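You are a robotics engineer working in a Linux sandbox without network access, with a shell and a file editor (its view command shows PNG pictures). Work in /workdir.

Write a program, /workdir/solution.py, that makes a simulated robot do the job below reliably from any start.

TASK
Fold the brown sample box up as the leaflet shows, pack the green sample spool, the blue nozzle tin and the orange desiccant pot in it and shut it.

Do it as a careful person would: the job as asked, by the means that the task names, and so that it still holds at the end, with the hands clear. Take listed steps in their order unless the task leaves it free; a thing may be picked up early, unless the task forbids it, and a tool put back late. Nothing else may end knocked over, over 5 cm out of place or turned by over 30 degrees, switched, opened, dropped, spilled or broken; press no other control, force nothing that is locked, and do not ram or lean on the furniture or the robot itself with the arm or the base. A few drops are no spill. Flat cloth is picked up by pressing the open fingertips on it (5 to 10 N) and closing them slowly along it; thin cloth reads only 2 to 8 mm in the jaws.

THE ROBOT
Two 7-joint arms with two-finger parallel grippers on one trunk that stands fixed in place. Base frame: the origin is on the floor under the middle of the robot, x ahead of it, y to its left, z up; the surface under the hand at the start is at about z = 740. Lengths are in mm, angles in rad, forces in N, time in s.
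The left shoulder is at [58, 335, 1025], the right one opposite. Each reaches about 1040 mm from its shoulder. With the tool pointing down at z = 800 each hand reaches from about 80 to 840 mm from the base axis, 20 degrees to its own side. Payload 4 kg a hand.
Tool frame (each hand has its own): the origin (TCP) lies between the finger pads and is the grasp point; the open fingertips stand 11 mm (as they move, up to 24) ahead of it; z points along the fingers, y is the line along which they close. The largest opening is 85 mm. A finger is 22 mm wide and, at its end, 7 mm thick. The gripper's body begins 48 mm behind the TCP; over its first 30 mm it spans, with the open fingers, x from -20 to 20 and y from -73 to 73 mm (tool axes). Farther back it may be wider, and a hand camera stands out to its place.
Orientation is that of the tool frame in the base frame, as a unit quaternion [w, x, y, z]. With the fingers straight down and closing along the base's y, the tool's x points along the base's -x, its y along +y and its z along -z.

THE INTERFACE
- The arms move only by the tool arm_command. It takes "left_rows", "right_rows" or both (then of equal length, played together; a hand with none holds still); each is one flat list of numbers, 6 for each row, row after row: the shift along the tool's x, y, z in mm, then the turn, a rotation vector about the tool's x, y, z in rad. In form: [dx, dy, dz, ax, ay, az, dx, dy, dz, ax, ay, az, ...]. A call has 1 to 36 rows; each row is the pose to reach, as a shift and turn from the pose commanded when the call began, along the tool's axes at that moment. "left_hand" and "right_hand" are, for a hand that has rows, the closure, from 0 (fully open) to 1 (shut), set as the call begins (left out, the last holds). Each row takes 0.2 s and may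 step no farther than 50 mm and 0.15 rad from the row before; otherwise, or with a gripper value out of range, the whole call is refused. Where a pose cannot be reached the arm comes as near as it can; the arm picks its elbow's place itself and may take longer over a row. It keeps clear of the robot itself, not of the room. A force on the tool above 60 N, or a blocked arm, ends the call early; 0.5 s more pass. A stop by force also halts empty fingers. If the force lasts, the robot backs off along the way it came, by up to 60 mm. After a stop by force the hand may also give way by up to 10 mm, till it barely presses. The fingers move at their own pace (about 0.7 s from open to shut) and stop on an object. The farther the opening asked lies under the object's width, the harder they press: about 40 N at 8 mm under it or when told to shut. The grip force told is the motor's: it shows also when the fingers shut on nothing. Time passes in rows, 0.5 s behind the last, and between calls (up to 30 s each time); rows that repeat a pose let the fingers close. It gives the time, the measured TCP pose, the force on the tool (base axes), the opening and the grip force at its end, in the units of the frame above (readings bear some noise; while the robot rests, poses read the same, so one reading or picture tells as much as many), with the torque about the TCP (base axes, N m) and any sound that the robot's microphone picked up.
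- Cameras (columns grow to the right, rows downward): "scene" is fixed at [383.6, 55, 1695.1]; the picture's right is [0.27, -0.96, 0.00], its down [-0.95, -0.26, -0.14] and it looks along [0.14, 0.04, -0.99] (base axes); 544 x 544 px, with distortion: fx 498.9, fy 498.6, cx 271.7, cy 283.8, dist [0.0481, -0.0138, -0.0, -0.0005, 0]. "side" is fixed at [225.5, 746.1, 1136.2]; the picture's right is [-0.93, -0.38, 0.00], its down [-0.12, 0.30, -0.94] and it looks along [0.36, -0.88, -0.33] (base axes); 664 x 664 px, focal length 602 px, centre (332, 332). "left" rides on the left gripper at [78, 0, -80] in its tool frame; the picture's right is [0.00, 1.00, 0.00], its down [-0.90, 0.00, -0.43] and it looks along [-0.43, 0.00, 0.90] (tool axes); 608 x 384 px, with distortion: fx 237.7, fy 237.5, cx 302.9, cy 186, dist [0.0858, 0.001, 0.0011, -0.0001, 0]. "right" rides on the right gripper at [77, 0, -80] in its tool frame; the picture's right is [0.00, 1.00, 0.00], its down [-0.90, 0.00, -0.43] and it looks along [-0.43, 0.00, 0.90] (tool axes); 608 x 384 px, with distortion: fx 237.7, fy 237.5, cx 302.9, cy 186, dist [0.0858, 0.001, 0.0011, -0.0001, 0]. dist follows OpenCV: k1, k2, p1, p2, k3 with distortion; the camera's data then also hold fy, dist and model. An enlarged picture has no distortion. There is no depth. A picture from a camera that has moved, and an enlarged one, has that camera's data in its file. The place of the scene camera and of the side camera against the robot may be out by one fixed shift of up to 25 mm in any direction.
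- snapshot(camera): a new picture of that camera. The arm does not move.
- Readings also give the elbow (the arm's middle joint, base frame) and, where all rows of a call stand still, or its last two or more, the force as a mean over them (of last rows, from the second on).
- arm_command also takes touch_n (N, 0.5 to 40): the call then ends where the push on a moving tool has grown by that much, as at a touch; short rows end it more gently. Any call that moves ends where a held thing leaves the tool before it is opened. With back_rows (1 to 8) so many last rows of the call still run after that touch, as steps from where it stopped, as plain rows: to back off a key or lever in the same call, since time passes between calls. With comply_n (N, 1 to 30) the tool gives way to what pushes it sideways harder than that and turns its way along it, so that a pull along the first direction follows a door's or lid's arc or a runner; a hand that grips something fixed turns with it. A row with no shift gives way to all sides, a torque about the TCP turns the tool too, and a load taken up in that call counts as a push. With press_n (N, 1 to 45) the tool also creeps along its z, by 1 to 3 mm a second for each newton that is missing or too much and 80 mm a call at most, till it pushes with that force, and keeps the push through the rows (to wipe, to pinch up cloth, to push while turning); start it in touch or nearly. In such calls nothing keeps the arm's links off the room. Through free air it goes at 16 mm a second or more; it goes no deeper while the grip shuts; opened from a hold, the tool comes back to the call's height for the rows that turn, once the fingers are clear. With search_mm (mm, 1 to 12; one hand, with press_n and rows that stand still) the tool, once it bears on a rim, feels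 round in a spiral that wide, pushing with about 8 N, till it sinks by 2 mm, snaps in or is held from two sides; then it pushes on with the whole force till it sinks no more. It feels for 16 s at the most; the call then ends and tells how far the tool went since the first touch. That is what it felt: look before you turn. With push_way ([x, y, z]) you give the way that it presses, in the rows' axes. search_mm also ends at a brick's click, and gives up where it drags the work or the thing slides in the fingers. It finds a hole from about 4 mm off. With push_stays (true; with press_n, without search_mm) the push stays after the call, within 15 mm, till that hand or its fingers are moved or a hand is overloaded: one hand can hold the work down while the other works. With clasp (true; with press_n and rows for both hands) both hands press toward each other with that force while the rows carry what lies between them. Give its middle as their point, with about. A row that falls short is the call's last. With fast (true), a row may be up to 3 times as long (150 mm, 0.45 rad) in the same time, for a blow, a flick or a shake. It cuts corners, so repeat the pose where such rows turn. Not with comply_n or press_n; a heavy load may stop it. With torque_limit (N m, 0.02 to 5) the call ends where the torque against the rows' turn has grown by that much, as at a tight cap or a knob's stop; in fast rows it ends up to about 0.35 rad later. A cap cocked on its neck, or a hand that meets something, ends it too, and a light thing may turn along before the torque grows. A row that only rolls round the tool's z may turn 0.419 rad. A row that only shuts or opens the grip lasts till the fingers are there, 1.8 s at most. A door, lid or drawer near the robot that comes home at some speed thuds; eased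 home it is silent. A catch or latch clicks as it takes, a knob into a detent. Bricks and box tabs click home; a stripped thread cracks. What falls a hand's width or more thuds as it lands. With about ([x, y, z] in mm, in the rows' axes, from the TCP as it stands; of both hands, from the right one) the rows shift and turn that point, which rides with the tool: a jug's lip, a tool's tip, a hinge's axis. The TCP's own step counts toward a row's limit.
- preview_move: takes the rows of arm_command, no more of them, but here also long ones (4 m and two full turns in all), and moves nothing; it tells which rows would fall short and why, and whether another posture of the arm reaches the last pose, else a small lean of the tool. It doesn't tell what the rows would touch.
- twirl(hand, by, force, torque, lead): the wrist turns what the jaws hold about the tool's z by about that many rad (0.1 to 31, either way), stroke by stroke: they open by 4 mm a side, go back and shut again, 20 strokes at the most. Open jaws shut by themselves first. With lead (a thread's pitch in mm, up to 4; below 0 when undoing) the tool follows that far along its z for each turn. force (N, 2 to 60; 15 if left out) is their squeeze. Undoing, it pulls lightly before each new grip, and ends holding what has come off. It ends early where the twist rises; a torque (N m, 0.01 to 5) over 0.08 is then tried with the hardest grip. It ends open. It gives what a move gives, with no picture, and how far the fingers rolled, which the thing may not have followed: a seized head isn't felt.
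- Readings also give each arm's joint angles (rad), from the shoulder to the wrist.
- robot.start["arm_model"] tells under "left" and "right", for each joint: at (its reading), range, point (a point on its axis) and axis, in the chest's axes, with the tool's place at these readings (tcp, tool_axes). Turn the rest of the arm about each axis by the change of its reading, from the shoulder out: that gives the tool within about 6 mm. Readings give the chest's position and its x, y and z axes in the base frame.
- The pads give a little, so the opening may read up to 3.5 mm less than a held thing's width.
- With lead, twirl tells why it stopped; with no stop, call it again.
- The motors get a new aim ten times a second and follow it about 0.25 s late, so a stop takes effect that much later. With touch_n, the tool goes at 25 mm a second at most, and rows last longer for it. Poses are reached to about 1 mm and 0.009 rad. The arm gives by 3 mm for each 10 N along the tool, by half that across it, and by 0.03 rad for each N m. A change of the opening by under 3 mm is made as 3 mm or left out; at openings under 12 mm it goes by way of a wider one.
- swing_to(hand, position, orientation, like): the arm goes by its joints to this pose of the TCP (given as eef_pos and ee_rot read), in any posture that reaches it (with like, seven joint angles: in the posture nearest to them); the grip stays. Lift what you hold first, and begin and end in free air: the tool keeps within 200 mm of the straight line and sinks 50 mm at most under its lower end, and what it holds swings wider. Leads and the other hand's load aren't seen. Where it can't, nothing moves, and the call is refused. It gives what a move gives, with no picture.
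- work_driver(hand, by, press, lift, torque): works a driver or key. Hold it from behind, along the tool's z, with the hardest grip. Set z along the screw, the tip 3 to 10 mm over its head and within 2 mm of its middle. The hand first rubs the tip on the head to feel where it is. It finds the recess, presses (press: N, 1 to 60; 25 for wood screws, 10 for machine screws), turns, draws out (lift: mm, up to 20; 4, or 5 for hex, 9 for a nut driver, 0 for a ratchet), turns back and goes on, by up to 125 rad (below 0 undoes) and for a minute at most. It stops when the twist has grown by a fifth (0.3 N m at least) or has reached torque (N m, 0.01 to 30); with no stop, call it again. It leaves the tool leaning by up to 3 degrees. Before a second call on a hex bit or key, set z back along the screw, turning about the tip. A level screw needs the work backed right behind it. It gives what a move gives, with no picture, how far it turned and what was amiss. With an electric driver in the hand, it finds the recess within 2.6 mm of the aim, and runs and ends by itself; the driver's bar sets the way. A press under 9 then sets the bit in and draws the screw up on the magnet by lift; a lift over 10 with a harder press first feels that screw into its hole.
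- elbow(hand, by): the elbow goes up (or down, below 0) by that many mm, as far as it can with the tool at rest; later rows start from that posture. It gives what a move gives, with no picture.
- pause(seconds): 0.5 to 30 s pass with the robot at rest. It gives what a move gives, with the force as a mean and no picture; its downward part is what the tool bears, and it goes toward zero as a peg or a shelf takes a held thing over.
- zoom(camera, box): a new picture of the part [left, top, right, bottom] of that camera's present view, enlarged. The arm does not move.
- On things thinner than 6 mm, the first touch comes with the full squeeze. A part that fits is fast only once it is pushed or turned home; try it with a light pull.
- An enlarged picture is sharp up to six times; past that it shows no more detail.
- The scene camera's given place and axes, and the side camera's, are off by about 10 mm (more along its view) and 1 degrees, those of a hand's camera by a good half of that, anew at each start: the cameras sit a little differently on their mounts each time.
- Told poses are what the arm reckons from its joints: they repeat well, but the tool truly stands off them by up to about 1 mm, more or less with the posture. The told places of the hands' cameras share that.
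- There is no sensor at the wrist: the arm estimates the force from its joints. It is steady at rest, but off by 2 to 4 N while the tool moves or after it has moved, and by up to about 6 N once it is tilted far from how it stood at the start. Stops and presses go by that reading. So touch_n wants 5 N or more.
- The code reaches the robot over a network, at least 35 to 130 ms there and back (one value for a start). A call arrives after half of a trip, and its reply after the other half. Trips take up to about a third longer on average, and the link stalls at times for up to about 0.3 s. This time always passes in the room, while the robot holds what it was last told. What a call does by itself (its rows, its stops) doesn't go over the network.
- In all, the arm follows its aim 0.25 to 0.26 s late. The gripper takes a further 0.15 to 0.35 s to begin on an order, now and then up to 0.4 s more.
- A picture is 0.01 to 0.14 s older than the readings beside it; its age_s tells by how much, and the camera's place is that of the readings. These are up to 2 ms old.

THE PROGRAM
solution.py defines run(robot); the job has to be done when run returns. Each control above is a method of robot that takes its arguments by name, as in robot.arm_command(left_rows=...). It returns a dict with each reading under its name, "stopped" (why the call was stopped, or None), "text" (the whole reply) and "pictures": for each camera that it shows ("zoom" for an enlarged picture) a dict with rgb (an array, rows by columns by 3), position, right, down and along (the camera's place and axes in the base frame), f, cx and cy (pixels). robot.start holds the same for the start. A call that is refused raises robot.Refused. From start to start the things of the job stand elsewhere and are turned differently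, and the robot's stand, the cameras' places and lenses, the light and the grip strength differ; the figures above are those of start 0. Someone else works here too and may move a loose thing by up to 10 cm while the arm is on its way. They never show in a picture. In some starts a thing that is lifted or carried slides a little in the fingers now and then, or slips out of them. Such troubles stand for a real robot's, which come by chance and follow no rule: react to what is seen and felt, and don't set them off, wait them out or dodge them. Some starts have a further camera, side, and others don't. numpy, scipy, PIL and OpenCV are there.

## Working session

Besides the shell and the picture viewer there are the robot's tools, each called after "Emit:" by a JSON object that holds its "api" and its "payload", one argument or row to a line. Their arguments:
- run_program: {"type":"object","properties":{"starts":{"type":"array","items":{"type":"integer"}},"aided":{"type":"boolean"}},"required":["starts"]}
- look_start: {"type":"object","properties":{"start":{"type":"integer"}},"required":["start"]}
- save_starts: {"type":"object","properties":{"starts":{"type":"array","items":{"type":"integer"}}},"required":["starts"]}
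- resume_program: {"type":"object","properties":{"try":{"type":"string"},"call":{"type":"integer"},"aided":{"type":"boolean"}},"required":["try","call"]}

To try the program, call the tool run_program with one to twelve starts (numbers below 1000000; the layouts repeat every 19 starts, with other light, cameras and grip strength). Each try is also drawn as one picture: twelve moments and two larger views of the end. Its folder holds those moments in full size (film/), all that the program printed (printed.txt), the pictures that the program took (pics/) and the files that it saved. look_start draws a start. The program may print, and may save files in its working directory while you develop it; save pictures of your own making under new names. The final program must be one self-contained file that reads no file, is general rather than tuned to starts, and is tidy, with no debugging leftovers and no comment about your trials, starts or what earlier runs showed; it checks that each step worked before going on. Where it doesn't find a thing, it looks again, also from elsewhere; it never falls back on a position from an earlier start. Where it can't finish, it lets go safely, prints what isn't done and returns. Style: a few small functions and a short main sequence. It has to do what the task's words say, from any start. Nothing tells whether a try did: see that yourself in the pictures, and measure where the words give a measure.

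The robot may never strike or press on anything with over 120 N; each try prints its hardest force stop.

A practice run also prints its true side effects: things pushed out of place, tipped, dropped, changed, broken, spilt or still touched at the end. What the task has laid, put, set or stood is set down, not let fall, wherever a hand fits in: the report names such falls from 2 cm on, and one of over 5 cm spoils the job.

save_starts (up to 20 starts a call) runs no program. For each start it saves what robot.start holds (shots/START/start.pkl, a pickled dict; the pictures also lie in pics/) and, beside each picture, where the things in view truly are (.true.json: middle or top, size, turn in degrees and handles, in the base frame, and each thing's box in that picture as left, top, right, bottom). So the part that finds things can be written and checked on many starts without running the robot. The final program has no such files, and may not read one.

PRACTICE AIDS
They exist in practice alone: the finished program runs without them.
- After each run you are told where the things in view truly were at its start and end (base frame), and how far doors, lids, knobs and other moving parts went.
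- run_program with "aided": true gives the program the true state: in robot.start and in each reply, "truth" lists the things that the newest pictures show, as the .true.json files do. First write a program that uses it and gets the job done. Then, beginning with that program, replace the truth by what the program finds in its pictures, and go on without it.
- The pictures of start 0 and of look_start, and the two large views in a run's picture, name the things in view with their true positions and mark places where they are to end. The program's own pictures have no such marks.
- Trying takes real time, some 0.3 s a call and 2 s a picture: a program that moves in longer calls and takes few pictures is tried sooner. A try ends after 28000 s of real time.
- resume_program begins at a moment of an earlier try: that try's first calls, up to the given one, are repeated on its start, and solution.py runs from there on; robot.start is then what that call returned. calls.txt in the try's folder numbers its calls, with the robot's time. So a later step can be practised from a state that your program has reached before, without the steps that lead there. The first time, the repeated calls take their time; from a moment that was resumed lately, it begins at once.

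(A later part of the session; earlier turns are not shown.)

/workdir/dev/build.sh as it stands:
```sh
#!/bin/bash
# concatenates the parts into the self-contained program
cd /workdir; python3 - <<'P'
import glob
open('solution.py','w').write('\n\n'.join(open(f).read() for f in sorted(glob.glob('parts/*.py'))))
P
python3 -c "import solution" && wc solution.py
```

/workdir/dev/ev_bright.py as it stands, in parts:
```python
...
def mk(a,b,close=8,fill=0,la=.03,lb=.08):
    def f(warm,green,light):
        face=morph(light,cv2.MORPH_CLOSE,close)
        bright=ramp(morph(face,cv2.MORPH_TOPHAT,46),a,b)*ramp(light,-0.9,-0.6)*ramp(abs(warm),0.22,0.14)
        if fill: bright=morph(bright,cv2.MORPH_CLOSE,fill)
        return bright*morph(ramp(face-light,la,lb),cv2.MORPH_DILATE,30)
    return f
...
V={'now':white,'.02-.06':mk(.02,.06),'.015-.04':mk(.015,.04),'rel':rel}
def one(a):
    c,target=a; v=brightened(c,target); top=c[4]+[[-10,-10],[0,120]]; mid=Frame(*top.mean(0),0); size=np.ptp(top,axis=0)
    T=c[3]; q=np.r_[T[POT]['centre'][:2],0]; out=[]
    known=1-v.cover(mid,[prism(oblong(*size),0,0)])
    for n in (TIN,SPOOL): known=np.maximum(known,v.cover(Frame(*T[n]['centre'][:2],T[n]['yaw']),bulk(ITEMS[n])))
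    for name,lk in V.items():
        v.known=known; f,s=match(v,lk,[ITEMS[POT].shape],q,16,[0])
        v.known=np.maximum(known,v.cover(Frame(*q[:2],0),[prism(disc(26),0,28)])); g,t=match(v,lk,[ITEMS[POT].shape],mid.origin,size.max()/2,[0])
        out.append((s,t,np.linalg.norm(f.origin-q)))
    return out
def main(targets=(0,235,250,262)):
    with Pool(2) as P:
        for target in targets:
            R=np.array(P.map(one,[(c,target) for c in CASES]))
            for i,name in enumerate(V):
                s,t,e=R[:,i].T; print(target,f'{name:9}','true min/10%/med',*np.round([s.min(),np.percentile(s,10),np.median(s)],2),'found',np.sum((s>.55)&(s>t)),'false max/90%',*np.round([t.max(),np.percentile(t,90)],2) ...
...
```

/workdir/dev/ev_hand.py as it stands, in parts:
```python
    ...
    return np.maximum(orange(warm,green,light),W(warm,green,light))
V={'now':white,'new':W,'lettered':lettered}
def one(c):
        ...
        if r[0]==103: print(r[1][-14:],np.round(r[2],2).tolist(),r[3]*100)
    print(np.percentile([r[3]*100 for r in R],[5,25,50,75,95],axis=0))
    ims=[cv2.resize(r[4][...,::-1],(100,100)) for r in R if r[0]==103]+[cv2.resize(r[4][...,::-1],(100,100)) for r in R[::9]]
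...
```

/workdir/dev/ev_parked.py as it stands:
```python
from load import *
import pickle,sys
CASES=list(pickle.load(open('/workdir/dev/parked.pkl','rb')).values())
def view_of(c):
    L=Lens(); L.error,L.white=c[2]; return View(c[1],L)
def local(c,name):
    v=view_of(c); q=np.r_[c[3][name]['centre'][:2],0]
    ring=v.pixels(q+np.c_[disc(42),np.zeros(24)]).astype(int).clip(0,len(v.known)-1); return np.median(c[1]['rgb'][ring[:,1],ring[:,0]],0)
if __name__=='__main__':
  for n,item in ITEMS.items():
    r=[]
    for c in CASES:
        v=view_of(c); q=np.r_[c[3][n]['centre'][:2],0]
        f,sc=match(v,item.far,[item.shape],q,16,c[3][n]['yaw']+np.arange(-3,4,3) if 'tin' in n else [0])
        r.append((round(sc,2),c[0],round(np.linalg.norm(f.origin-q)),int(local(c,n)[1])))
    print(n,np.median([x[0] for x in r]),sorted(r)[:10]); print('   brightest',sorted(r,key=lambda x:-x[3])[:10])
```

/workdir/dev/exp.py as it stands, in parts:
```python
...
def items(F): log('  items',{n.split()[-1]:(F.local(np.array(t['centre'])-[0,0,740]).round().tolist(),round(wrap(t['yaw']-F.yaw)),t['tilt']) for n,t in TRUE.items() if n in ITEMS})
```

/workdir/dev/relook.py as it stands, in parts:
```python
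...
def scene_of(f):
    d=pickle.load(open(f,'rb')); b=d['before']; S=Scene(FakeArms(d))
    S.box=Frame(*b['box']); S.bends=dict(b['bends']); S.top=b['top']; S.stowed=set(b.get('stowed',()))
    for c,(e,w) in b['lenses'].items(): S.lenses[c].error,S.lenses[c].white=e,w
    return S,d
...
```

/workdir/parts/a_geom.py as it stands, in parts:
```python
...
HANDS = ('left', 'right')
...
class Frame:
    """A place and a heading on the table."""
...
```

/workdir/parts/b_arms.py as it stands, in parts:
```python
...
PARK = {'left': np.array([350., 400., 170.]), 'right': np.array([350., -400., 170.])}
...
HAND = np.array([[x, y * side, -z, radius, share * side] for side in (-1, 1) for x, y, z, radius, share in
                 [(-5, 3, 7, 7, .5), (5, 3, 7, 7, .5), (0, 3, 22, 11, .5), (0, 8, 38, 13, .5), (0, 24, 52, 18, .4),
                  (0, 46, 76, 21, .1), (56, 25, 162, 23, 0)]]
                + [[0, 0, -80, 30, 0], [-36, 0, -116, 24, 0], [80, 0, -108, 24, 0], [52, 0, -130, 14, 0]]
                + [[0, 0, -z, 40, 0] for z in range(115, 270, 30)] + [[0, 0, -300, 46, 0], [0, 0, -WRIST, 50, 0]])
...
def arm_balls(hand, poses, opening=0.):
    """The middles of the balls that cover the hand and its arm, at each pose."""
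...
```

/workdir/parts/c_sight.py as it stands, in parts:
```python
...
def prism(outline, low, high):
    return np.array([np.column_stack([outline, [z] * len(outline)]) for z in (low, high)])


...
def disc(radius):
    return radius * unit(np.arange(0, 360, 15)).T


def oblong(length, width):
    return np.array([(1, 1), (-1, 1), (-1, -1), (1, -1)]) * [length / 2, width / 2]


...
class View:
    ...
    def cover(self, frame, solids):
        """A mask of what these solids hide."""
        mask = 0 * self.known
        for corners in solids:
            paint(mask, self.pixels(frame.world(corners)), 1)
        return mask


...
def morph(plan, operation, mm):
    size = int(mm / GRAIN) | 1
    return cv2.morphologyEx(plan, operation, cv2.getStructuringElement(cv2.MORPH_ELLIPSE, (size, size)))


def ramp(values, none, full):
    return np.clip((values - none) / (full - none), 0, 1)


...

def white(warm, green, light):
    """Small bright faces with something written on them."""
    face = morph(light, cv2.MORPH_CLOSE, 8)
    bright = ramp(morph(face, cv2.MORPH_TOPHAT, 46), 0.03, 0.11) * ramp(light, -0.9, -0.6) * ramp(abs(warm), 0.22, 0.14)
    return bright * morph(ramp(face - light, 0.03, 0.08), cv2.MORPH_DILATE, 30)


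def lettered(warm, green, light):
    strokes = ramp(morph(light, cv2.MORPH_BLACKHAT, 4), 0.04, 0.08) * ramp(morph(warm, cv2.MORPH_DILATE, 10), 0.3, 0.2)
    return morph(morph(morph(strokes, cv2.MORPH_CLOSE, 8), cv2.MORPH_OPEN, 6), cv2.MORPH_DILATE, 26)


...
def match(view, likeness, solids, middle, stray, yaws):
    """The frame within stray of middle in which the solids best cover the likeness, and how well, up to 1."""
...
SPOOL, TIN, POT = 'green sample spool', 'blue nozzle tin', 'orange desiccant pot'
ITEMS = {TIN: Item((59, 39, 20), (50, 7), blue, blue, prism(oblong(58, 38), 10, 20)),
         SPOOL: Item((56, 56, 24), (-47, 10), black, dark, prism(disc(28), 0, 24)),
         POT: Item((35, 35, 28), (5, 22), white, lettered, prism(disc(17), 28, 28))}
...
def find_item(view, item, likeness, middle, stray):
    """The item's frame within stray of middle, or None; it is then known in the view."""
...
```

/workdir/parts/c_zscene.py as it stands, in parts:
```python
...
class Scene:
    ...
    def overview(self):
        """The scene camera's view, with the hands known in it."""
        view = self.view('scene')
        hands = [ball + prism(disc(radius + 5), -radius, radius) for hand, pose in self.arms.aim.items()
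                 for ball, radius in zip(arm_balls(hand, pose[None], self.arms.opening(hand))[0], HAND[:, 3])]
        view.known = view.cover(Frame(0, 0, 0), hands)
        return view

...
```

View /tmp/a.png

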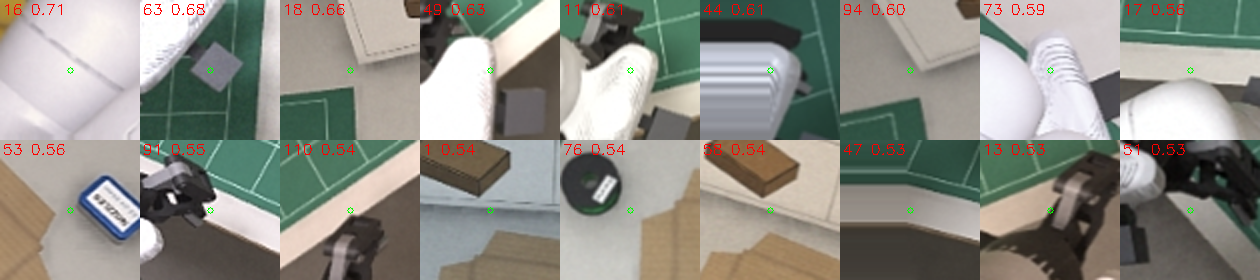

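```bash
cd /workdir/dev && cat > /tmp/t.py <<'EOF'
import sys; sys.path.insert(0,'/workdir/dev')
import ev_bright as E
from ev_bright import mk
E.V.clear(); E.V.update({'a':mk(.015,.045),'a f14':mk(.015,.045,fill=14),'a f22':mk(.015,.045,fill=22),'b f22':mk(.01,.03,fill=22),'c14':mk(.015,.045,close=12),'b f22 l':mk(.01,.03,fill=22,la=.02,lb=.06)})
E.main((0,250,262,275))
EOF
python3 /tmp/t.py; cat relook.py
```

```text
0 a         true min/10%/med 0.61 0.86 0.91 found 78 false max/90% 0.7 0.56 63 err90 6.3
0 a f14     true min/10%/med 0.57 0.67 0.85 found 76 false max/90% 0.71 0.57 16 err90 6.3
0 a f22     true min/10%/med 0.44 0.55 0.78 found 68 false max/90% 0.68 0.56 16 err90 6.3
0 b f22     true min/10%/med 0.35 0.46 0.71 found 60 false max/90% 0.63 0.56 16 err90 8.5
0 c14       true min/10%/med 0.59 0.85 0.9 found 78 false max/90% 0.73 0.57 63 err90 6.3
0 b f22 l   true min/10%/med 0.32 0.44 0.7 found 57 false max/90% 0.65 0.58 63 err90 6.3
250 a         true min/10%/med 0.42 0.73 0.86 found 76 false max/90% 0.7 0.54 63 err90 6.3
250 a f14     true min/10%/med 0.37 0.65 0.82 found 76 false max/90% 0.67 0.55 63 err90 6.3
250 a f22     true min/10%/med 0.35 0.53 0.74 found 67 false max/90% 0.64 0.56 18 err90 7.2
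250 b f22     true min/10%/med 0.35 0.49 0.69 found 61 false max/90% 0.61 0.57 63 err90 7.2
250 c14       true min/10%/med 0.4 0.67 0.81 found 76 false max/90% 0.72 0.56 63 err90 6.3
250 b f22 l   true min/10%/med 0.32 0.46 0.69 found 59 false max/90% 0.64 0.57 63 err90 7.2
262 a         true min/10%/med 0.19 0.35 0.63 found 48 false max/90% 0.71 0.55 63 err90 7.2
262 a f14     true min/10%/med 0.2 0.35 0.64 found 47 false max/90% 0.69 0.55 63 err90 12.1
262 a f22     true min/10%/med 0.24 0.41 0.63 found 48 false max/90% 0.67 0.56 18 err90 16.2
262 b f22     true min/10%/med 0.38 0.46 0.68 found 55 false max/90% 0.66 0.58 18 err90 11.5
262 c14       true min/10%/med 0.04 0.19 0.4 found 15 false max/90% 0.73 0.55 63 err90 8.2
262 b f22 l   true min/10%/med 0.39 0.45 0.67 found 55 false max/90% 0.67 0.58 18 err90 11.2
275 a         true min/10%/med 0.03 0.11 0.26 found 3 false max/90% 0.7 0.54 63 err90 20.0
275 a f14     true min/10%/med 0.03 0.11 0.28 found 3 false max/90% 0.68 0.55 63 err90 20.0
275 a f22     true min/10%/med 0.03 0.14 0.32 found 5 false max/90% 0.67 0.55 94 err90 20.0
275 b f22     true min/10%/med 0.08 0.25 0.44 found 12 false max/90% 0.64 0.57 18 err90 20.0
275 c14       true min/10%/med 0.0 0.01 0.07 found 0 false max/90% 0.72 0.54 63 err90 22.6
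275 b f22 l   true min/10%/med 0.08 0.25 0.44 found 17 false max/90% 0.65 0.57 18 err90 20.0
from replay import *
class FakeRobot:
    def __init__(s,d): s.d=d
    def pic(s,k): p=dict(s.d[k]); p['rgb']=cv2.imdecode(p['rgb'],1); return p
    def snapshot(s,camera): return {'pictures':{'scene':s.pic('wide')}}
    def zoom(s,**k): return {'pictures':{'zoom':s.pic('close')}}
class FakeArms:
    def __init__(s,d): s.robot=FakeRobot(d); s.aim=d['before']['aim']
    def opening(s,h): return 0
def scene_of(f):
    d=pickle.load(open(f,'rb')); b=d['before']; S=Scene(FakeArms(d))
    S.box=Frame(*b['box']); S.bends=dict(b['bends']); S.top=b['top']; S.stowed=set(b.get('stowed',()))
    for c,(e,w) in b['lenses'].items(): S.lenses[c].error,S.lenses[c].white=e,w
    return S,d
def vec(f): return np.r_[f.origin[:2],f.yaw]
```

```bash
cd /workdir/dev && cat > /tmp/t.py <<'EOF'
import sys; sys.path.insert(0,'/workdir/dev')
import ev_bright as E
from ev_bright import *
def mk2(a,b,close=8,hat=46,la=.03,lb=.08,dil=30,chan=0,mode=0):
    def f(warm,green,light):
        l=light-green*2/3 if chan else light
        face=morph(l,cv2.MORPH_CLOSE,close)
        if mode==0: top=morph(face,cv2.MORPH_TOPHAT,hat)
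        else: top=face-morph(l,cv2.MORPH_OPEN,hat)
        bright=ramp(top,a,b)*ramp(light,-0.9,-0.6)*ramp(abs(warm),0.22,0.14)
        return bright*morph(ramp(face-l,la,lb),cv2.MORPH_DILATE,dil)
    return f
E.V.clear(); E.V.update({'a':mk2(.015,.045),'a l':mk2(.015,.045,la=.02,lb=.05),'.01-.03':mk2(.01,.03),'0-.04':mk2(0,.04),'mean':mk2(.015,.045,chan=1),'hat54':mk2(.015,.045,hat=54),'hat42':mk2(.015,.045,hat=42),'c4':mk2(.015,.045,close=4)})
E.main((0,250,262))
c=[c for c in CASES if c[0]==103][0]; print(dict(zip(E.V,np.round(E.one((c,0)),2).tolist())))
EOF
python3 /tmp/t.py
```

```text
0 a         true min/10%/med 0.61 0.86 0.91 found 78 false max/90% 0.7 0.56 63 err90 6.3
0 a l       true min/10%/med 0.61 0.86 0.91 found 78 false max/90% 0.75 0.58 63 err90 6.3
0 .01-.03   true min/10%/med 0.59 0.83 0.9 found 77 false max/90% 0.72 0.56 16 err90 6.3
0 0-.04     true min/10%/med 0.59 0.81 0.87 found 78 false max/90% 0.7 0.55 63 err90 6.3
0 mean      true min/10%/med 0.61 0.86 0.91 found 78 false max/90% 0.68 0.57 63 err90 6.3
0 hat54     true min/10%/med 0.55 0.83 0.91 found 75 false max/90% 0.7 0.58 63 err90 6.3
0 hat42     true min/10%/med 0.65 0.87 0.91 found 78 false max/90% 0.7 0.56 63 err90 6.3
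0 c4        true min/10%/med 0.41 0.74 0.88 found 76 false max/90% 0.61 0.51 73 err90 6.3
250 a         true min/10%/med 0.42 0.73 0.86 found 76 false max/90% 0.7 0.54 63 err90 6.3
250 a l       true min/10%/med 0.42 0.73 0.86 found 76 false max/90% 0.75 0.57 63 err90 6.3
250 .01-.03   true min/10%/med 0.55 0.77 0.87 found 78 false max/90% 0.7 0.55 63 err90 6.3
250 0-.04     true min/10%/med 0.57 0.75 0.85 found 78 false max/90% 0.7 0.54 63 err90 6.3
250 mean      true min/10%/med 0.59 0.72 0.85 found 77 false max/90% 0.67 0.55 63 err90 6.3
250 hat54     true min/10%/med 0.48 0.72 0.86 found 76 false max/90% 0.7 0.55 63 err90 6.3
250 hat42     true min/10%/med 0.38 0.72 0.86 found 75 false max/90% 0.7 0.53 63 err90 6.3
250 c4        true min/10%/med 0.38 0.66 0.83 found 73 false max/90% 0.59 0.49 47 err90 6.3
262 a         true min/10%/med 0.19 0.35 0.63 found 48 false max/90% 0.71 0.55 63 err90 7.2
262 a l       true min/10%/med 0.2 0.35 0.63 found 47 false max/90% 0.75 0.58 63 err90 6.6
262 .01-.03   true min/10%/med 0.26 0.48 0.74 found 67 false max/90% 0.71 0.54 63 err90 7.2
262 0-.04     true min/10%/med 0.28 0.47 0.71 found 62 false max/90% 0.71 0.53 63 err90 6.3
262 mean      true min/10%/med 0.19 0.39 0.68 found 52 false max/90% 0.68 0.55 63 err90 7.2
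262 hat54     true min/10%/med 0.2 0.38 0.66 found 51 false max/90% 0.71 0.54 63 err90 6.3
262 hat42     true min/10%/med 0.17 0.29 0.59 found 43 false max/90% 0.71 0.53 63 err90 6.6
262 c4        true min/10%/med 0.27 0.53 0.73 found 69 false max/90% 0.6 0.49 50 err90 7.2
{'a': [0.65, 0.35, 2.0], 'a l': [0.72, 0.36, 2.0], '.01-.03': [0.7, 0.35, 2.0], '0-.04': [0.71, 0.35, 2.0], 'mean': [0.67, 0.33, 2.0], 'hat54': [0.65, 0.36, 2.0], 'hat42': [0.65, 0.33, 2.0], 'c4': [0.53, 0.31, 2.83]}
```

```bash
cd /workdir/dev && cat > var_white.py <<'EOF'
from ev_bright import *
def mk3(a=.01,b=.04,er=10,dil=30,la=.03,lb=.08,lo=-.9,hi=-.6,mode=0):
    def f(warm,green,light):
        face=morph(light,cv2.MORPH_CLOSE,8)
        bright=ramp(morph(face,cv2.MORPH_TOPHAT,46),a,b)*ramp(light,lo,hi)*ramp(abs(warm),0.22,0.14)
        if mode==0: inner=morph(ramp(light,lo,hi)*ramp(abs(warm),0.22,0.14),cv2.MORPH_ERODE,er)
        if mode==1: inner=morph(bright,cv2.MORPH_ERODE,er)
        if mode==2: inner=ramp(morph(face,cv2.MORPH_GRADIENT,er),.35,.2)*ramp(abs(warm),0.22,0.14)
        if mode==3: inner=bright
        return bright*morph(ramp(face-light,la,lb)*inner,cv2.MORPH_DILATE,dil)
    return f
EOF
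cat > /tmp/t.py <<'EOF'
import sys; sys.path.insert(0,'/workdir/dev')
import ev_bright as E
from var_white import *
E.V.clear(); E.V.update({'m0':mk3(),'m0 e14':mk3(er=14),'m1 e6':mk3(er=6,mode=1),'m2':mk3(mode=2),'m2 14':mk3(mode=2,er=14),'m3':mk3(mode=3)})
E.main((0,250,262))
c=[c for c in CASES if c[0]==103][0]; print(dict(zip(E.V,np.round(E.one((c,0)),2).tolist())))
EOF
python3 /tmp/t.py
```

```text
0 m0        true min/10%/med 0.68 0.85 0.91 found 78 false max/90% 0.72 0.54 49 err90 6.3
0 m0 e14    true min/10%/med 0.68 0.85 0.91 found 78 false max/90% 0.73 0.52 49 err90 6.3
0 m1 e6     true min/10%/med 0.37 0.86 0.91 found 77 false max/90% 0.72 0.59 49 err90 6.3
0 m2        true min/10%/med 0.68 0.85 0.91 found 78 false max/90% 0.72 0.54 49 err90 6.3
0 m2 14     true min/10%/med 0.68 0.85 0.91 found 77 false max/90% 0.78 0.55 49 err90 6.3
0 m3        true min/10%/med 0.52 0.86 0.91 found 77 false max/90% 0.73 0.57 18 err90 6.3
250 m0        true min/10%/med 0.46 0.76 0.86 found 76 false max/90% 0.72 0.52 70 err90 6.3
250 m0 e14    true min/10%/med 0.43 0.76 0.86 found 76 false max/90% 0.72 0.44 70 err90 6.3
250 m1 e6     true min/10%/med 0.19 0.69 0.86 found 73 false max/90% 0.72 0.53 70 err90 6.3
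250 m2        true min/10%/med 0.48 0.76 0.86 found 76 false max/90% 0.63 0.5 70 err90 6.3
250 m2 14     true min/10%/med 0.48 0.76 0.86 found 76 false max/90% 0.67 0.52 70 err90 6.3
250 m3        true min/10%/med 0.19 0.75 0.86 found 74 false max/90% 0.71 0.53 47 err90 6.3
262 m0        true min/10%/med 0.16 0.38 0.68 found 57 false max/90% 0.71 0.52 70 err90 6.6
262 m0 e14    true min/10%/med 0.13 0.37 0.68 found 57 false max/90% 0.71 0.46 70 err90 6.6
262 m1 e6     true min/10%/med 0.0 0.08 0.56 found 40 false max/90% 0.74 0.53 47 err90 8.5
262 m2        true min/10%/med 0.21 0.38 0.69 found 57 false max/90% 0.64 0.51 47 err90 7.2
262 m2 14     true min/10%/med 0.21 0.38 0.69 found 57 false max/90% 0.67 0.5 70 err90 7.2
262 m3        true min/10%/med 0.01 0.1 0.62 found 45 false max/90% 0.74 0.53 47 err90 7.2
{'m0': [0.68, 0.28, 2.0], 'm0 e14': [0.68, 0.28, 2.0], 'm1 e6': [0.37, 0.22, 2.0], 'm2': [0.68, 0.23, 2.0], 'm2 14': [0.68, 0.21, 2.0], 'm3': [0.52, 0.22, 2.0]}
```

```bash
cd /workdir/dev && python3 - <<'EOF'
s=open('ev_bright.py').read()
s=s.replace("    for name,lk in V.items():\n        v.known=known;","""    hands=[ball+prism(disc(r+5),-r,r) for h in HANDS for a in range(0,360,30) for ball,r in zip(arm_balls(h,np.r_[PARK[h],a,0,0][None],85)[0],HAND[:,3])]
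    known=np.maximum(known,v.cover(Frame(0,0,0),hands)*(1-v.cover(Frame(*q[:2],0),[prism(disc(40),0,28)])))
    for name,lk in V.items():\n        v.known=known;""")
open('ev_bright.py','w').write(s)
EOF
cat > /tmp/t.py <<'EOF'
import sys; sys.path.insert(0,'/workdir/dev')
import ev_bright as E
from var_white import *
E.V.clear(); E.V.update({'now':white,'a':mk(.01,.04),'e14':mk3(er=14),'e14 l':mk3(er=14,la=.02,lb=.05),'e14 .03':mk3(.01,.03,er=14),'e18':mk3(er=18),'e14 d34':mk3(er=14,dil=34)})
E.main((0,250,262))
c=[c for c in CASES if c[0]==103][0]; print(dict(zip(E.V,np.round(E.one((c,0)),2).tolist())))
EOF
python3 /tmp/t.py
```

```text
0 now       true min/10%/med 0.24 0.79 0.86 found 77 false max/90% 0.53 0.5 51 err90 6.3
0 a         true min/10%/med 0.6 0.85 0.91 found 78 false max/90% 0.67 0.52 18 err90 6.3
0 e14       true min/10%/med 0.68 0.85 0.91 found 78 false max/90% 0.64 0.39 94 err90 6.3
0 e14 l     true min/10%/med 0.68 0.85 0.91 found 78 false max/90% 0.66 0.42 94 err90 6.3
0 e14 .03   true min/10%/med 0.7 0.83 0.9 found 78 false max/90% 0.63 0.4 94 err90 6.3
0 e18       true min/10%/med 0.68 0.85 0.91 found 78 false max/90% 0.64 0.39 94 err90 6.3
0 e14 d34   true min/10%/med 0.69 0.85 0.91 found 78 false max/90% 0.63 0.41 94 err90 6.3
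250 now       true min/10%/med 0.2 0.36 0.56 found 41 false max/90% 0.54 0.5 53 err90 6.6
250 a         true min/10%/med 0.49 0.76 0.86 found 77 false max/90% 0.66 0.5 18 err90 6.3
250 e14       true min/10%/med 0.43 0.76 0.86 found 76 false max/90% 0.63 0.36 94 err90 6.3
250 e14 l     true min/10%/med 0.49 0.77 0.86 found 77 false max/90% 0.66 0.41 94 err90 6.3
250 e14 .03   true min/10%/med 0.43 0.78 0.87 found 76 false max/90% 0.63 0.38 94 err90 6.3
250 e18       true min/10%/med 0.38 0.75 0.86 found 76 false max/90% 0.63 0.35 94 err90 6.3
250 e14 d34   true min/10%/med 0.45 0.77 0.86 found 76 false max/90% 0.64 0.4 94 err90 6.3
262 now       true min/10%/med 0.02 0.12 0.24 found 0 false max/90% 0.53 0.5 75 err90 16.0
262 a         true min/10%/med 0.26 0.42 0.69 found 55 false max/90% 0.68 0.51 18 err90 7.2
262 e14       true min/10%/med 0.13 0.37 0.68 found 57 false max/90% 0.6 0.37 94 err90 6.6
262 e14 l     true min/10%/med 0.24 0.4 0.69 found 57 false max/90% 0.68 0.4 18 err90 6.6
262 e14 .03   true min/10%/med 0.14 0.47 0.74 found 65 false max/90% 0.6 0.39 94 err90 6.3
262 e18       true min/10%/med 0.11 0.37 0.67 found 56 false max/90% 0.6 0.35 94 err90 6.6
262 e14 d34   true min/10%/med 0.14 0.39 0.68 found 57 false max/90% 0.63 0.41 18 err90 6.6
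{'now': [0.24, 0.34, 2.0], 'a': [0.68, 0.35, 2.0], 'e14': [0.68, 0.28, 2.0], 'e14 l': [0.75, 0.33, 2.0], 'e14 .03': [0.7, 0.28, 2.0], 'e18': [0.68, 0.28, 2.0], 'e14 d34': [0.72, 0.33, 2.0]}
```

```bash
cd /workdir/dev && cat > ev_inbox.py <<'EOF'
from relook import *
from var_white import mk3
from multiprocessing import Pool
cv2.setNumThreads(1)
V={'now':white,'new':mk3(.01,.03,er=14,la=.02,lb=.06),'new2':mk3(.01,.04,er=14),'e10':mk3(.01,.03,er=10)}
def one(f):
    S,d=scene_of(f); T=d['true']
    if not T or S.top is None: return
    v=S.overview(); top=S.top+[[-10,-10],[0,120]]; mid=Frame(*top.mean(0),0); size=np.ptp(top,axis=0)
    v.known=np.maximum(v.known,1-v.cover(mid,[prism(oblong(*size),0,0)]))
    for n in (TIN,SPOOL): find_item(v,ITEMS[n],ITEMS[n].far,mid.origin,size.max()/2)
    known=v.known; box=Frame(*d['after']['box']); o=[]
    if POT not in T: return
    q=np.r_[T[POT]['centre'][:2],0]; inbox=np.linalg.norm(q-box.origin)<70; shut=d['after']['bends'].get('lid',0)>30 or d['after']['bends'].get('back wall',0)>30
    for lk in V.values():
        v.known=known; g,s=match(v,lk,[ITEMS[POT].shape],q,16,[0]); e=np.linalg.norm(g.origin-q)
        v.known=np.maximum(known,v.cover(Frame(*q[:2],0),[prism(disc(26),0,28)])); g,t=match(v,lk,[ITEMS[POT].shape],mid.origin,size.max()/2,[0])
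        o.append((s,t,e,np.linalg.norm(g.origin-box.origin)))
    return f[14:],inbox+2*shut,o
if __name__=='__main__':
    fs=sorted(glob.glob('/workdir/runs/10[3-9]_*/look*.pkl')+glob.glob('/workdir/runs/11[0-3]_*/look*.pkl'))
    with Pool(2) as p: R=[r for r in p.map(one,fs) if r]
    for kind in (0,1,3):
        Q=[r for r in R if r[1]==kind]; A=np.array([r[2] for r in Q])
        if not Q: continue
        for i,n in enumerate(V):
            s,t,e,far=A[:,i].T; print(kind,len(Q),f'{n:5}','true',*np.percentile(s,[0,10,50]).round(2),Q[s.argmin()][0],'false',*np.percentile(t,[50,90,100]).round(2),Q[t.argmax()][0],'near box',(t*(far<160)).max().round(2),'err',*np.percentile(e,[50,90]).round(1))
EOF
time python3 ev_inbox.py
```

```text
0 187 now   true 0.64 0.81 0.87 109_start49/look131.pkl false 0.45 0.51 0.57 109_start52/look081.pkl near box 0.53 err 2.0 4.5
0 187 new   true 0.67 0.86 0.91 110_start39/look198.pkl false 0.33 0.56 0.64 103_start43/look068.pkl near box 0.51 err 2.0 2.8
0 187 new2  true 0.71 0.87 0.91 110_start39/look198.pkl false 0.3 0.45 0.65 103_start43/look068.pkl near box 0.49 err 2.0 2.8
0 187 e10   true 0.65 0.86 0.91 110_start39/look198.pkl false 0.33 0.46 0.67 103_start43/look047.pkl near box 0.5 err 2.0 2.8
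1 104 now   true 0.83 0.87 0.92 112_start39/look328.pkl false 0.4 0.51 0.55 108_start51/look260.pkl near box 0.51 err 2.0 2.6
1 104 new   true 0.83 0.87 0.92 112_start39/look328.pkl false 0.3 0.45 0.62 109_start56/look234.pkl near box 0.39 err 2.0 2.6
1 104 new2  true 0.83 0.87 0.92 112_start39/look328.pkl false 0.26 0.41 0.53 108_start53/look216.pkl near box 0.33 err 2.0 2.8
1 104 e10   true 0.83 0.87 0.92 112_start39/look328.pkl false 0.29 0.43 0.5 108_start53/look280.pkl near box 0.38 err 2.0 2.8
3 67 now   true 0.0 0.0 0.0 103_start43/look425.pkl false 0.4 0.48 0.53 108_start54/look379.pkl near box 0.37 err 8.2 20.5
3 67 new   true 0.0 0.0 0.0 103_start40/look349.pkl false 0.29 0.45 0.6 108_start53/look327.pkl near box 0.39 err 22.6 22.6
3 67 new2  true 0.0 0.0 0.0 103_start40/look349.pkl false 0.25 0.41 0.52 108_start53/look327.pkl near box 0.35 err 22.6 22.6
3 67 e10   true 0.0 0.0 0.0 103_start40/look349.pkl false 0.27 0.43 0.49 108_start53/look320.pkl near box 0.43 err 22.6 22.6
real	0m48.350s
user	1m23.376s
sys	0m10.032s
```

```bash
cd /workdir && python3 - <<'EOF'
p='parts/c_sight.py'; s=open(p).read()
a=s.index('def white(warm'); b=s.index('def lettered(')
s=s[:a]+'''def white(warm, green, light):
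    """Small bright faces with something written on them."""
    face, pale = morph(light, cv2.MORPH_CLOSE, 8), ramp(light, -0.9, -0.6) * ramp(abs(warm), 0.22, 0.14)
    writing = ramp(face - light, 0.03, 0.08) * morph(pale, cv2.MORPH_ERODE, 14)
    return pale * ramp(morph(face, cv2.MORPH_TOPHAT, 46), 0.01, 0.04) * morph(writing, cv2.MORPH_DILATE, 30)


'''+s[b:]
open(p,'w').write(s)
EOF
cd dev && python3 - <<'EOF'
import re
s=open('ev_hand.py').read()
s=s.replace("V={'now':white,'new':W,'lettered':lettered}","V={'now':white,'old':mk(.03,.11)}")
s=s[:s.index("    print(np.percentile([r[3]")]
open('ev_hand.py','w').write(s)
EOF
python3 ev_hand.py; python3 resurvey.py 125_start103 | head -3; cd .. && dev/build.sh
```

```text
253 78
now found 248 wrong 2 starts ok 78
old found 228 wrong 3 starts ok 77
/018_right.png [[0.71, 0.3], [0.25, 0.36]] [ 32.8  -6.8 -54.4]
/020_right.png [[0.64, 0.2], [0.54, 0.34]] [ 62.4  -8.3 -99.1]
s/242_left.png [[0.81, 0.46], [0.51, 0.39]] [  82.7  -10.9 -105.7]
s/244_left.png [[0.69, 0.61], [0.54, 0.61]] [  56.5  -11.  -105.9]
/250_right.png [[0.42, 0.6], [0.09, 0.63]] [ 54.4  -9.6 -78.3]
/252_right.png [[0.55, 0.61], [0.3, 0.63]] [ 62.1  -9.8 -87. ]
[595.8  11.6   0. ] 0.36350583721299123 [[ 311.9 -356.4]
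 [ 817.9  227.6]] {'blue nozzle tin': array([ 413.9, -285.4,    0. ]), 'green sample spool': array([363.9,   4.6,   0. ]), 'orange desiccant pot': array([369.9, -89.4,   0. ])} [array([ 1.1, -0.2,  0.7, -2.3, -0.2,  1.1]), array([ 0.7, -0.3,  0.5,  4. , -3.5,  2.2]), array([ 0.2, -0.5,  0.1,  3.9, -0.8,  1.3])]
{'blue nozzle tin': [411.0, -289.0, 750.0], 'green sample spool': [362.0, 5.0, 752.0], 'orange desiccant pot': [367.0, -93.0, 754.0]} (310, -360, 805, 228)
 1464  8618 69689 solution.py
```

Emit:
{"api": "run_program", "payload": {
  "starts": [103,1113,1073,1031,1103,1116,1128,1004,1038,1124]
}}

```text
start 103: the program ran to its end; ended at 787 s after 408 calls; force stops 0; side effects: none; picture: runs/133_start103/film.png
truly, at the start (base frame, mm): brown sample box middle [595.0, 10.0, 742.0], turned 0.0 degrees; green sample spool middle [362.0, 5.0, 752.0], turned 90.0 degrees; brown sample box inside top [595.0, 12.0, 743.0], turned 0.0 degrees; blue nozzle tin middle [411.0, -289.0, 750.0], turned -151.0 degrees; orange desiccant pot middle [367.0, -93.0, 754.0], turned 97.0 degrees; brown sample box left back ear middle [483.0, 99.0, 742.0], turned to 0.0 degrees (shut 90.0, open 0.0); brown sample box left side middle [483.0, 10.0, 742.0], turned to -0.0 degrees (shut 90.0, open 0.0); brown sample box left lid wing middle [493.0, 187.0, 743.0], turned to 0.0 degrees (shut 90.0, open 0.0); brown sample box back wall middle [595.0, 100.0, 742.0], turned to 0.5 degrees (shut 90.0, open 0.0); brown sample box lid middle [595.0, 184.0, 743.0], turned to 0.2 degrees (shut 90.0, open 0.0); brown sample box inner wall middle [595.0, -127.0, 742.0], turned to 0.0 degrees (shut 90.0, open 0.0); brown sample box left front ear middle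 [483.0, -82.0, 742.0], turned to 0.0 degrees (shut 90.0, open 0.0); brown sample box wall top middle [595.0, -104.0, 742.0], turned to 0.0 degrees (shut 90.0, open 0.0); brown sample box lid flap middle [595.0, 264.0, 744.0], turned to -0.0 degrees (shut 90.0, open 0.0); brown sample box front wall middle [595.0, -80.0, 742.0], turned to 0.0 degrees (shut 90.0, open 0.0); brown sample box right back ear middle [707.0, 99.0, 742.0], turned to 0.0 degrees (shut 90.0, open 0.0)
truly, at the end (base frame, mm): brown sample box middle [440.0, -63.0, 741.0], turned -12.0 degrees; green sample spool middle [394.0, -42.0, 755.0], turned 93.0 degrees; brown sample box inside top [441.0, -62.0, 743.0], turned -12.0 degrees; blue nozzle tin middle [492.0, -65.0, 753.0], turned -102.0 degrees; orange desiccant pot middle [456.0, -43.0, 757.0], turned 81.0 degrees; yellow cloth middle [563.0, 429.0, 758.0], its own corners [[491.0, 500.0, 743.0], [561.0, 422.0, 743.0], [688.0, 384.0, 743.0], [494.0, 416.0, 743.0]], 25% lying open; brown sample box wall top middle [427.0, -128.0, 782.0], turned to 91.1 degrees (shut 90.0, open 0.0); brown sample box front wall middle [426.0, -131.0, 762.0], turned to 89.3 degrees (shut 90.0, open 0.0); brown sample box left front ear middle [362.0, -114.0, 762.0], turned to 89.5 degrees (shut 90.0, open 0.0); brown sample box inner wall middle [428.0, -124.0, 762.0], turned to 87.9 degrees (shut 90.0, open 0.0); brown sample box lid flap middle [429.0, -120.0, 765.0], turned to 85.6 degrees (shut 90.0, open 0.0); brown sample box right front ear middle [491.0, -141.0, 762.0], turned to 89.5 degrees (shut 90.0, open 0.0); brown sample box lid middle [442.0, -56.0, 782.0], turned to 93.8 degrees (shut 90.0, open 0.0); brown sample box left side middle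 [351.0, -45.0, 762.0], turned to 89.4 degrees (shut 90.0, open 0.0); brown sample box left lid wing middle [356.0, -41.0, 766.0], turned to 90.6 degrees (shut 90.0, open 0.0); brown sample box right side middle [530.0, -82.0, 762.0], turned to 90.5 degrees (shut 90.0, open 0.0)
truly, parts that move: brown sample box left back ear turns from 90 (shut) to 0 (open) degrees: 0 at the start, -53.7 to 0.2 on the way, -36.8 at the end; brown sample box left side turns from 90 (shut) to 0 (open) degrees: -0 at the start, -0 to 153 on the way, 89.4 at the end; brown sample box left lid wing turns from 90 (shut) to 0 (open) degrees: 0 at the start, 0 to 160.9 on the way, 90.6 at the end; brown sample box back wall turns from 90 (shut) to 0 (open) degrees: 0.5 at the start, -0.2 to 91.2 on the way, 86.9 at the end; brown sample box lid turns from 90 (shut) to 0 (open) degrees: 0.2 at the start, -0 to 93.8 on the way, 93.8 at the end; brown sample box inner wall turns from 90 (shut) to 0 (open) degrees: 0 at the start, 0 to 109.4 on the way, 87.9 at the end; brown sample box left front ear turns from 90 (shut) to 0 (open) degrees: 0 at the start, -53.8 to 94.6 on the way, 89.5 at the end; brown sample box wall top turns from 90 (shut) to 0 (open) degrees: 0 at the start, 0 to 96.9 on the way, 91.1 at the end
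Pack: the orange desiccant pot has been moved
Pack: the orange desiccant pot has been moved
The box is folded, packed and shut.

start 1113: the program ran to its end; ended at 667 s after 349 calls; force stops 0; side effects: none; picture: runs/133_start1113/film.png
truly, at the start (base frame, mm): brown sample box middle [530.0, -15.0, 741.0], turned -107.0 degrees; green sample spool middle [443.0, 282.0, 752.0], turned -112.0 degrees; brown sample box inside top [532.0, -15.0, 743.0], turned -107.0 degrees; blue nozzle tin middle [447.0, -209.0, 750.0], turned 177.0 degrees; orange desiccant pot middle [569.0, -226.0, 754.0], turned 66.0 degrees; brown sample box left front ear middle [475.0, 119.0, 741.0], turned to -0.0 degrees (shut 90.0, open 0.0); brown sample box left side middle [563.0, 93.0, 741.0], turned to 0.0 degrees (shut 90.0, open 0.0); brown sample box left back ear middle [648.0, 66.0, 741.0], turned to 0.0 degrees (shut 90.0, open 0.0); brown sample box front wall middle [444.0, 11.0, 741.0], turned to -0.0 degrees (shut 90.0, open 0.0); brown sample box wall top middle [421.0, 18.0, 741.0], turned to -0.0 degrees (shut 90.0, open 0.0); brown sample box inner wall middle [399.0, 25.0, 741.0], turned to 0.0 degrees (shut 90.0, open 0.0); brown sample box back wall middle [616.0, -41.0, 741.0], turned to -0.0 degrees (shut 90.0, open 0.0); brown sample box left lid wing middle [729.0, 32.0, 741.0], turned to 0.0 degrees (shut 90.0, open 0.0); brown sample box right side middle [497.0, -122.0, 741.0], turned to 0.0 degrees (shut 90.0, open 0.0); brown sample box right front ear middle [410.0, -95.0, 741.0], turned to -0.0 degrees (shut 90.0, open 0.0); brown sample box right back ear middle [583.0, -148.0, 741.0], turned to 0.0 degrees (shut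 90.0, open 0.0)
truly, at the end (base frame, mm): brown sample box middle [489.0, -42.0, 741.0], turned 1.0 degrees; green sample spool middle [446.0, -32.0, 755.0], turned -54.0 degrees; brown sample box inside top [489.0, -40.0, 743.0], turned 1.0 degrees; blue nozzle tin middle [545.0, -36.0, 753.0], turned -93.0 degrees; orange desiccant pot middle [497.0, -20.0, 757.0], turned 165.0 degrees; brown sample box left front ear middle [424.0, -109.0, 762.0], turned to 89.5 degrees (shut 90.0, open 0.0); yellow cloth middle [612.0, 529.0, 758.0], its own corners [[541.0, 600.0, 743.0], [611.0, 522.0, 743.0], [737.0, 484.0, 743.0], [544.0, 516.0, 743.0]], 25% lying open; brown sample box wall top middle [490.0, -108.0, 782.0], turned to 91.0 degrees (shut 90.0, open 0.0); brown sample box front wall middle [490.0, -111.0, 762.0], turned to 89.3 degrees (shut 90.0, open 0.0); brown sample box inner wall middle [490.0, -104.0, 762.0], turned to 88.0 degrees (shut 90.0, open 0.0); brown sample box lid flap middle [490.0, -100.0, 766.0], turned to 86.1 degrees (shut 90.0, open 0.0); brown sample box right front ear middle [556.0, -107.0, 762.0], turned to 89.5 degrees (shut 90.0, open 0.0); brown sample box left side middle [398.0, -43.0, 762.0], turned to 89.7 degrees (shut 90.0, open 0.0); brown sample box left lid wing middle [402.0, -38.0, 767.0], turned to 89.3 degrees (shut 90.0, open 0.0); planet carrier middle [669.0, -546.0, 758.0], turned -81.0 degrees; brown sample box lid middle [489.0, -35.0, 782.0], turned to 93.2 degrees (shut 90.0, open 0.0)
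truly, parts that move: brown sample box left front ear turns from 90 (shut) to 0 (open) degrees: -0 at the start, -48.7 to 141.2 on the way, 89.5 at the end; brown sample box left side turns from 90 (shut) to 0 (open) degrees: 0 at the start, 0 to 151.7 on the way, 89.7 at the end; brown sample box left back ear turns from 90 (shut) to 0 (open) degrees: 0 at the start, -48.6 to 144.1 on the way, 89.3 at the end; brown sample box front wall turns from 90 (shut) to 0 (open) degrees: -0 at the start, -0.1 to 90.8 on the way, 89.3 at the end; brown sample box wall top turns from 90 (shut) to 0 (open) degrees: -0 at the start, -0 to 96.8 on the way, 91 at the end; brown sample box inner wall turns from 90 (shut) to 0 (open) degrees: 0 at the start, 0 to 109.1 on the way, 88 at the end; brown sample box back wall turns from 90 (shut) to 0 (open) degrees: -0 at the start, -0.4 to 90.7 on the way, 86.9 at the end; brown sample box left lid wing turns from 90 (shut) to 0 (open) degrees: 0 at the start, 0 to 156.5 on the way, 89.3 at the end
The box is folded, packed and shut.

start 1073: the program ran to its end; ended at 825 s after 439 calls; force stops 0; side effects: none; picture: runs/133_start1073/film.png
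truly, at the start (base frame, mm): brown sample box middle [507.0, 125.0, 741.0], turned -20.0 degrees; green sample spool middle [349.0, 320.0, 752.0], turned -43.0 degrees; brown sample box inside top [507.0, 127.0, 743.0], turned -20.0 degrees; blue nozzle tin middle [317.0, -98.0, 750.0], turned -50.0 degrees; orange desiccant pot middle [389.0, -45.0, 754.0], turned -169.0 degrees; brown sample box left lid wing middle [471.0, 326.0, 741.0], turned to 0.0 degrees (shut 90.0, open 0.0); brown sample box right front ear middle [581.0, 1.0, 741.0], turned to -0.0 degrees (shut 90.0, open 0.0); brown sample box lid flap middle [594.0, 364.0, 741.0], turned to 0.0 degrees (shut 90.0, open 0.0); brown sample box lid middle [567.0, 289.0, 741.0], turned to 0.0 degrees (shut 90.0, open 0.0); brown sample box inner wall middle [460.0, -4.0, 741.0], turned to 0.0 degrees (shut 90.0, open 0.0); brown sample box wall top middle [468.0, 18.0, 741.0], turned to -0.0 degrees (shut 90.0, open 0.0); brown sample box front wall middle [476.0, 41.0, 741.0], turned to -0.0 degrees (shut 90.0, open 0.0); brown sample box left back ear middle [432.0, 247.0, 741.0], turned to 0.0 degrees (shut 90.0, open 0.0); brown sample box back wall middle [538.0, 209.0, 741.0], turned to -0.0 degrees (shut 90.0, open 0.0); brown sample box right lid wing middle [664.0, 256.0, 741.0], turned to 0.0 degrees (shut 90.0, open 0.0); brown sample box right side middle [612.0, 86.0, 741.0], turned to 0.0 degrees (shut 90.0, open 0.0)
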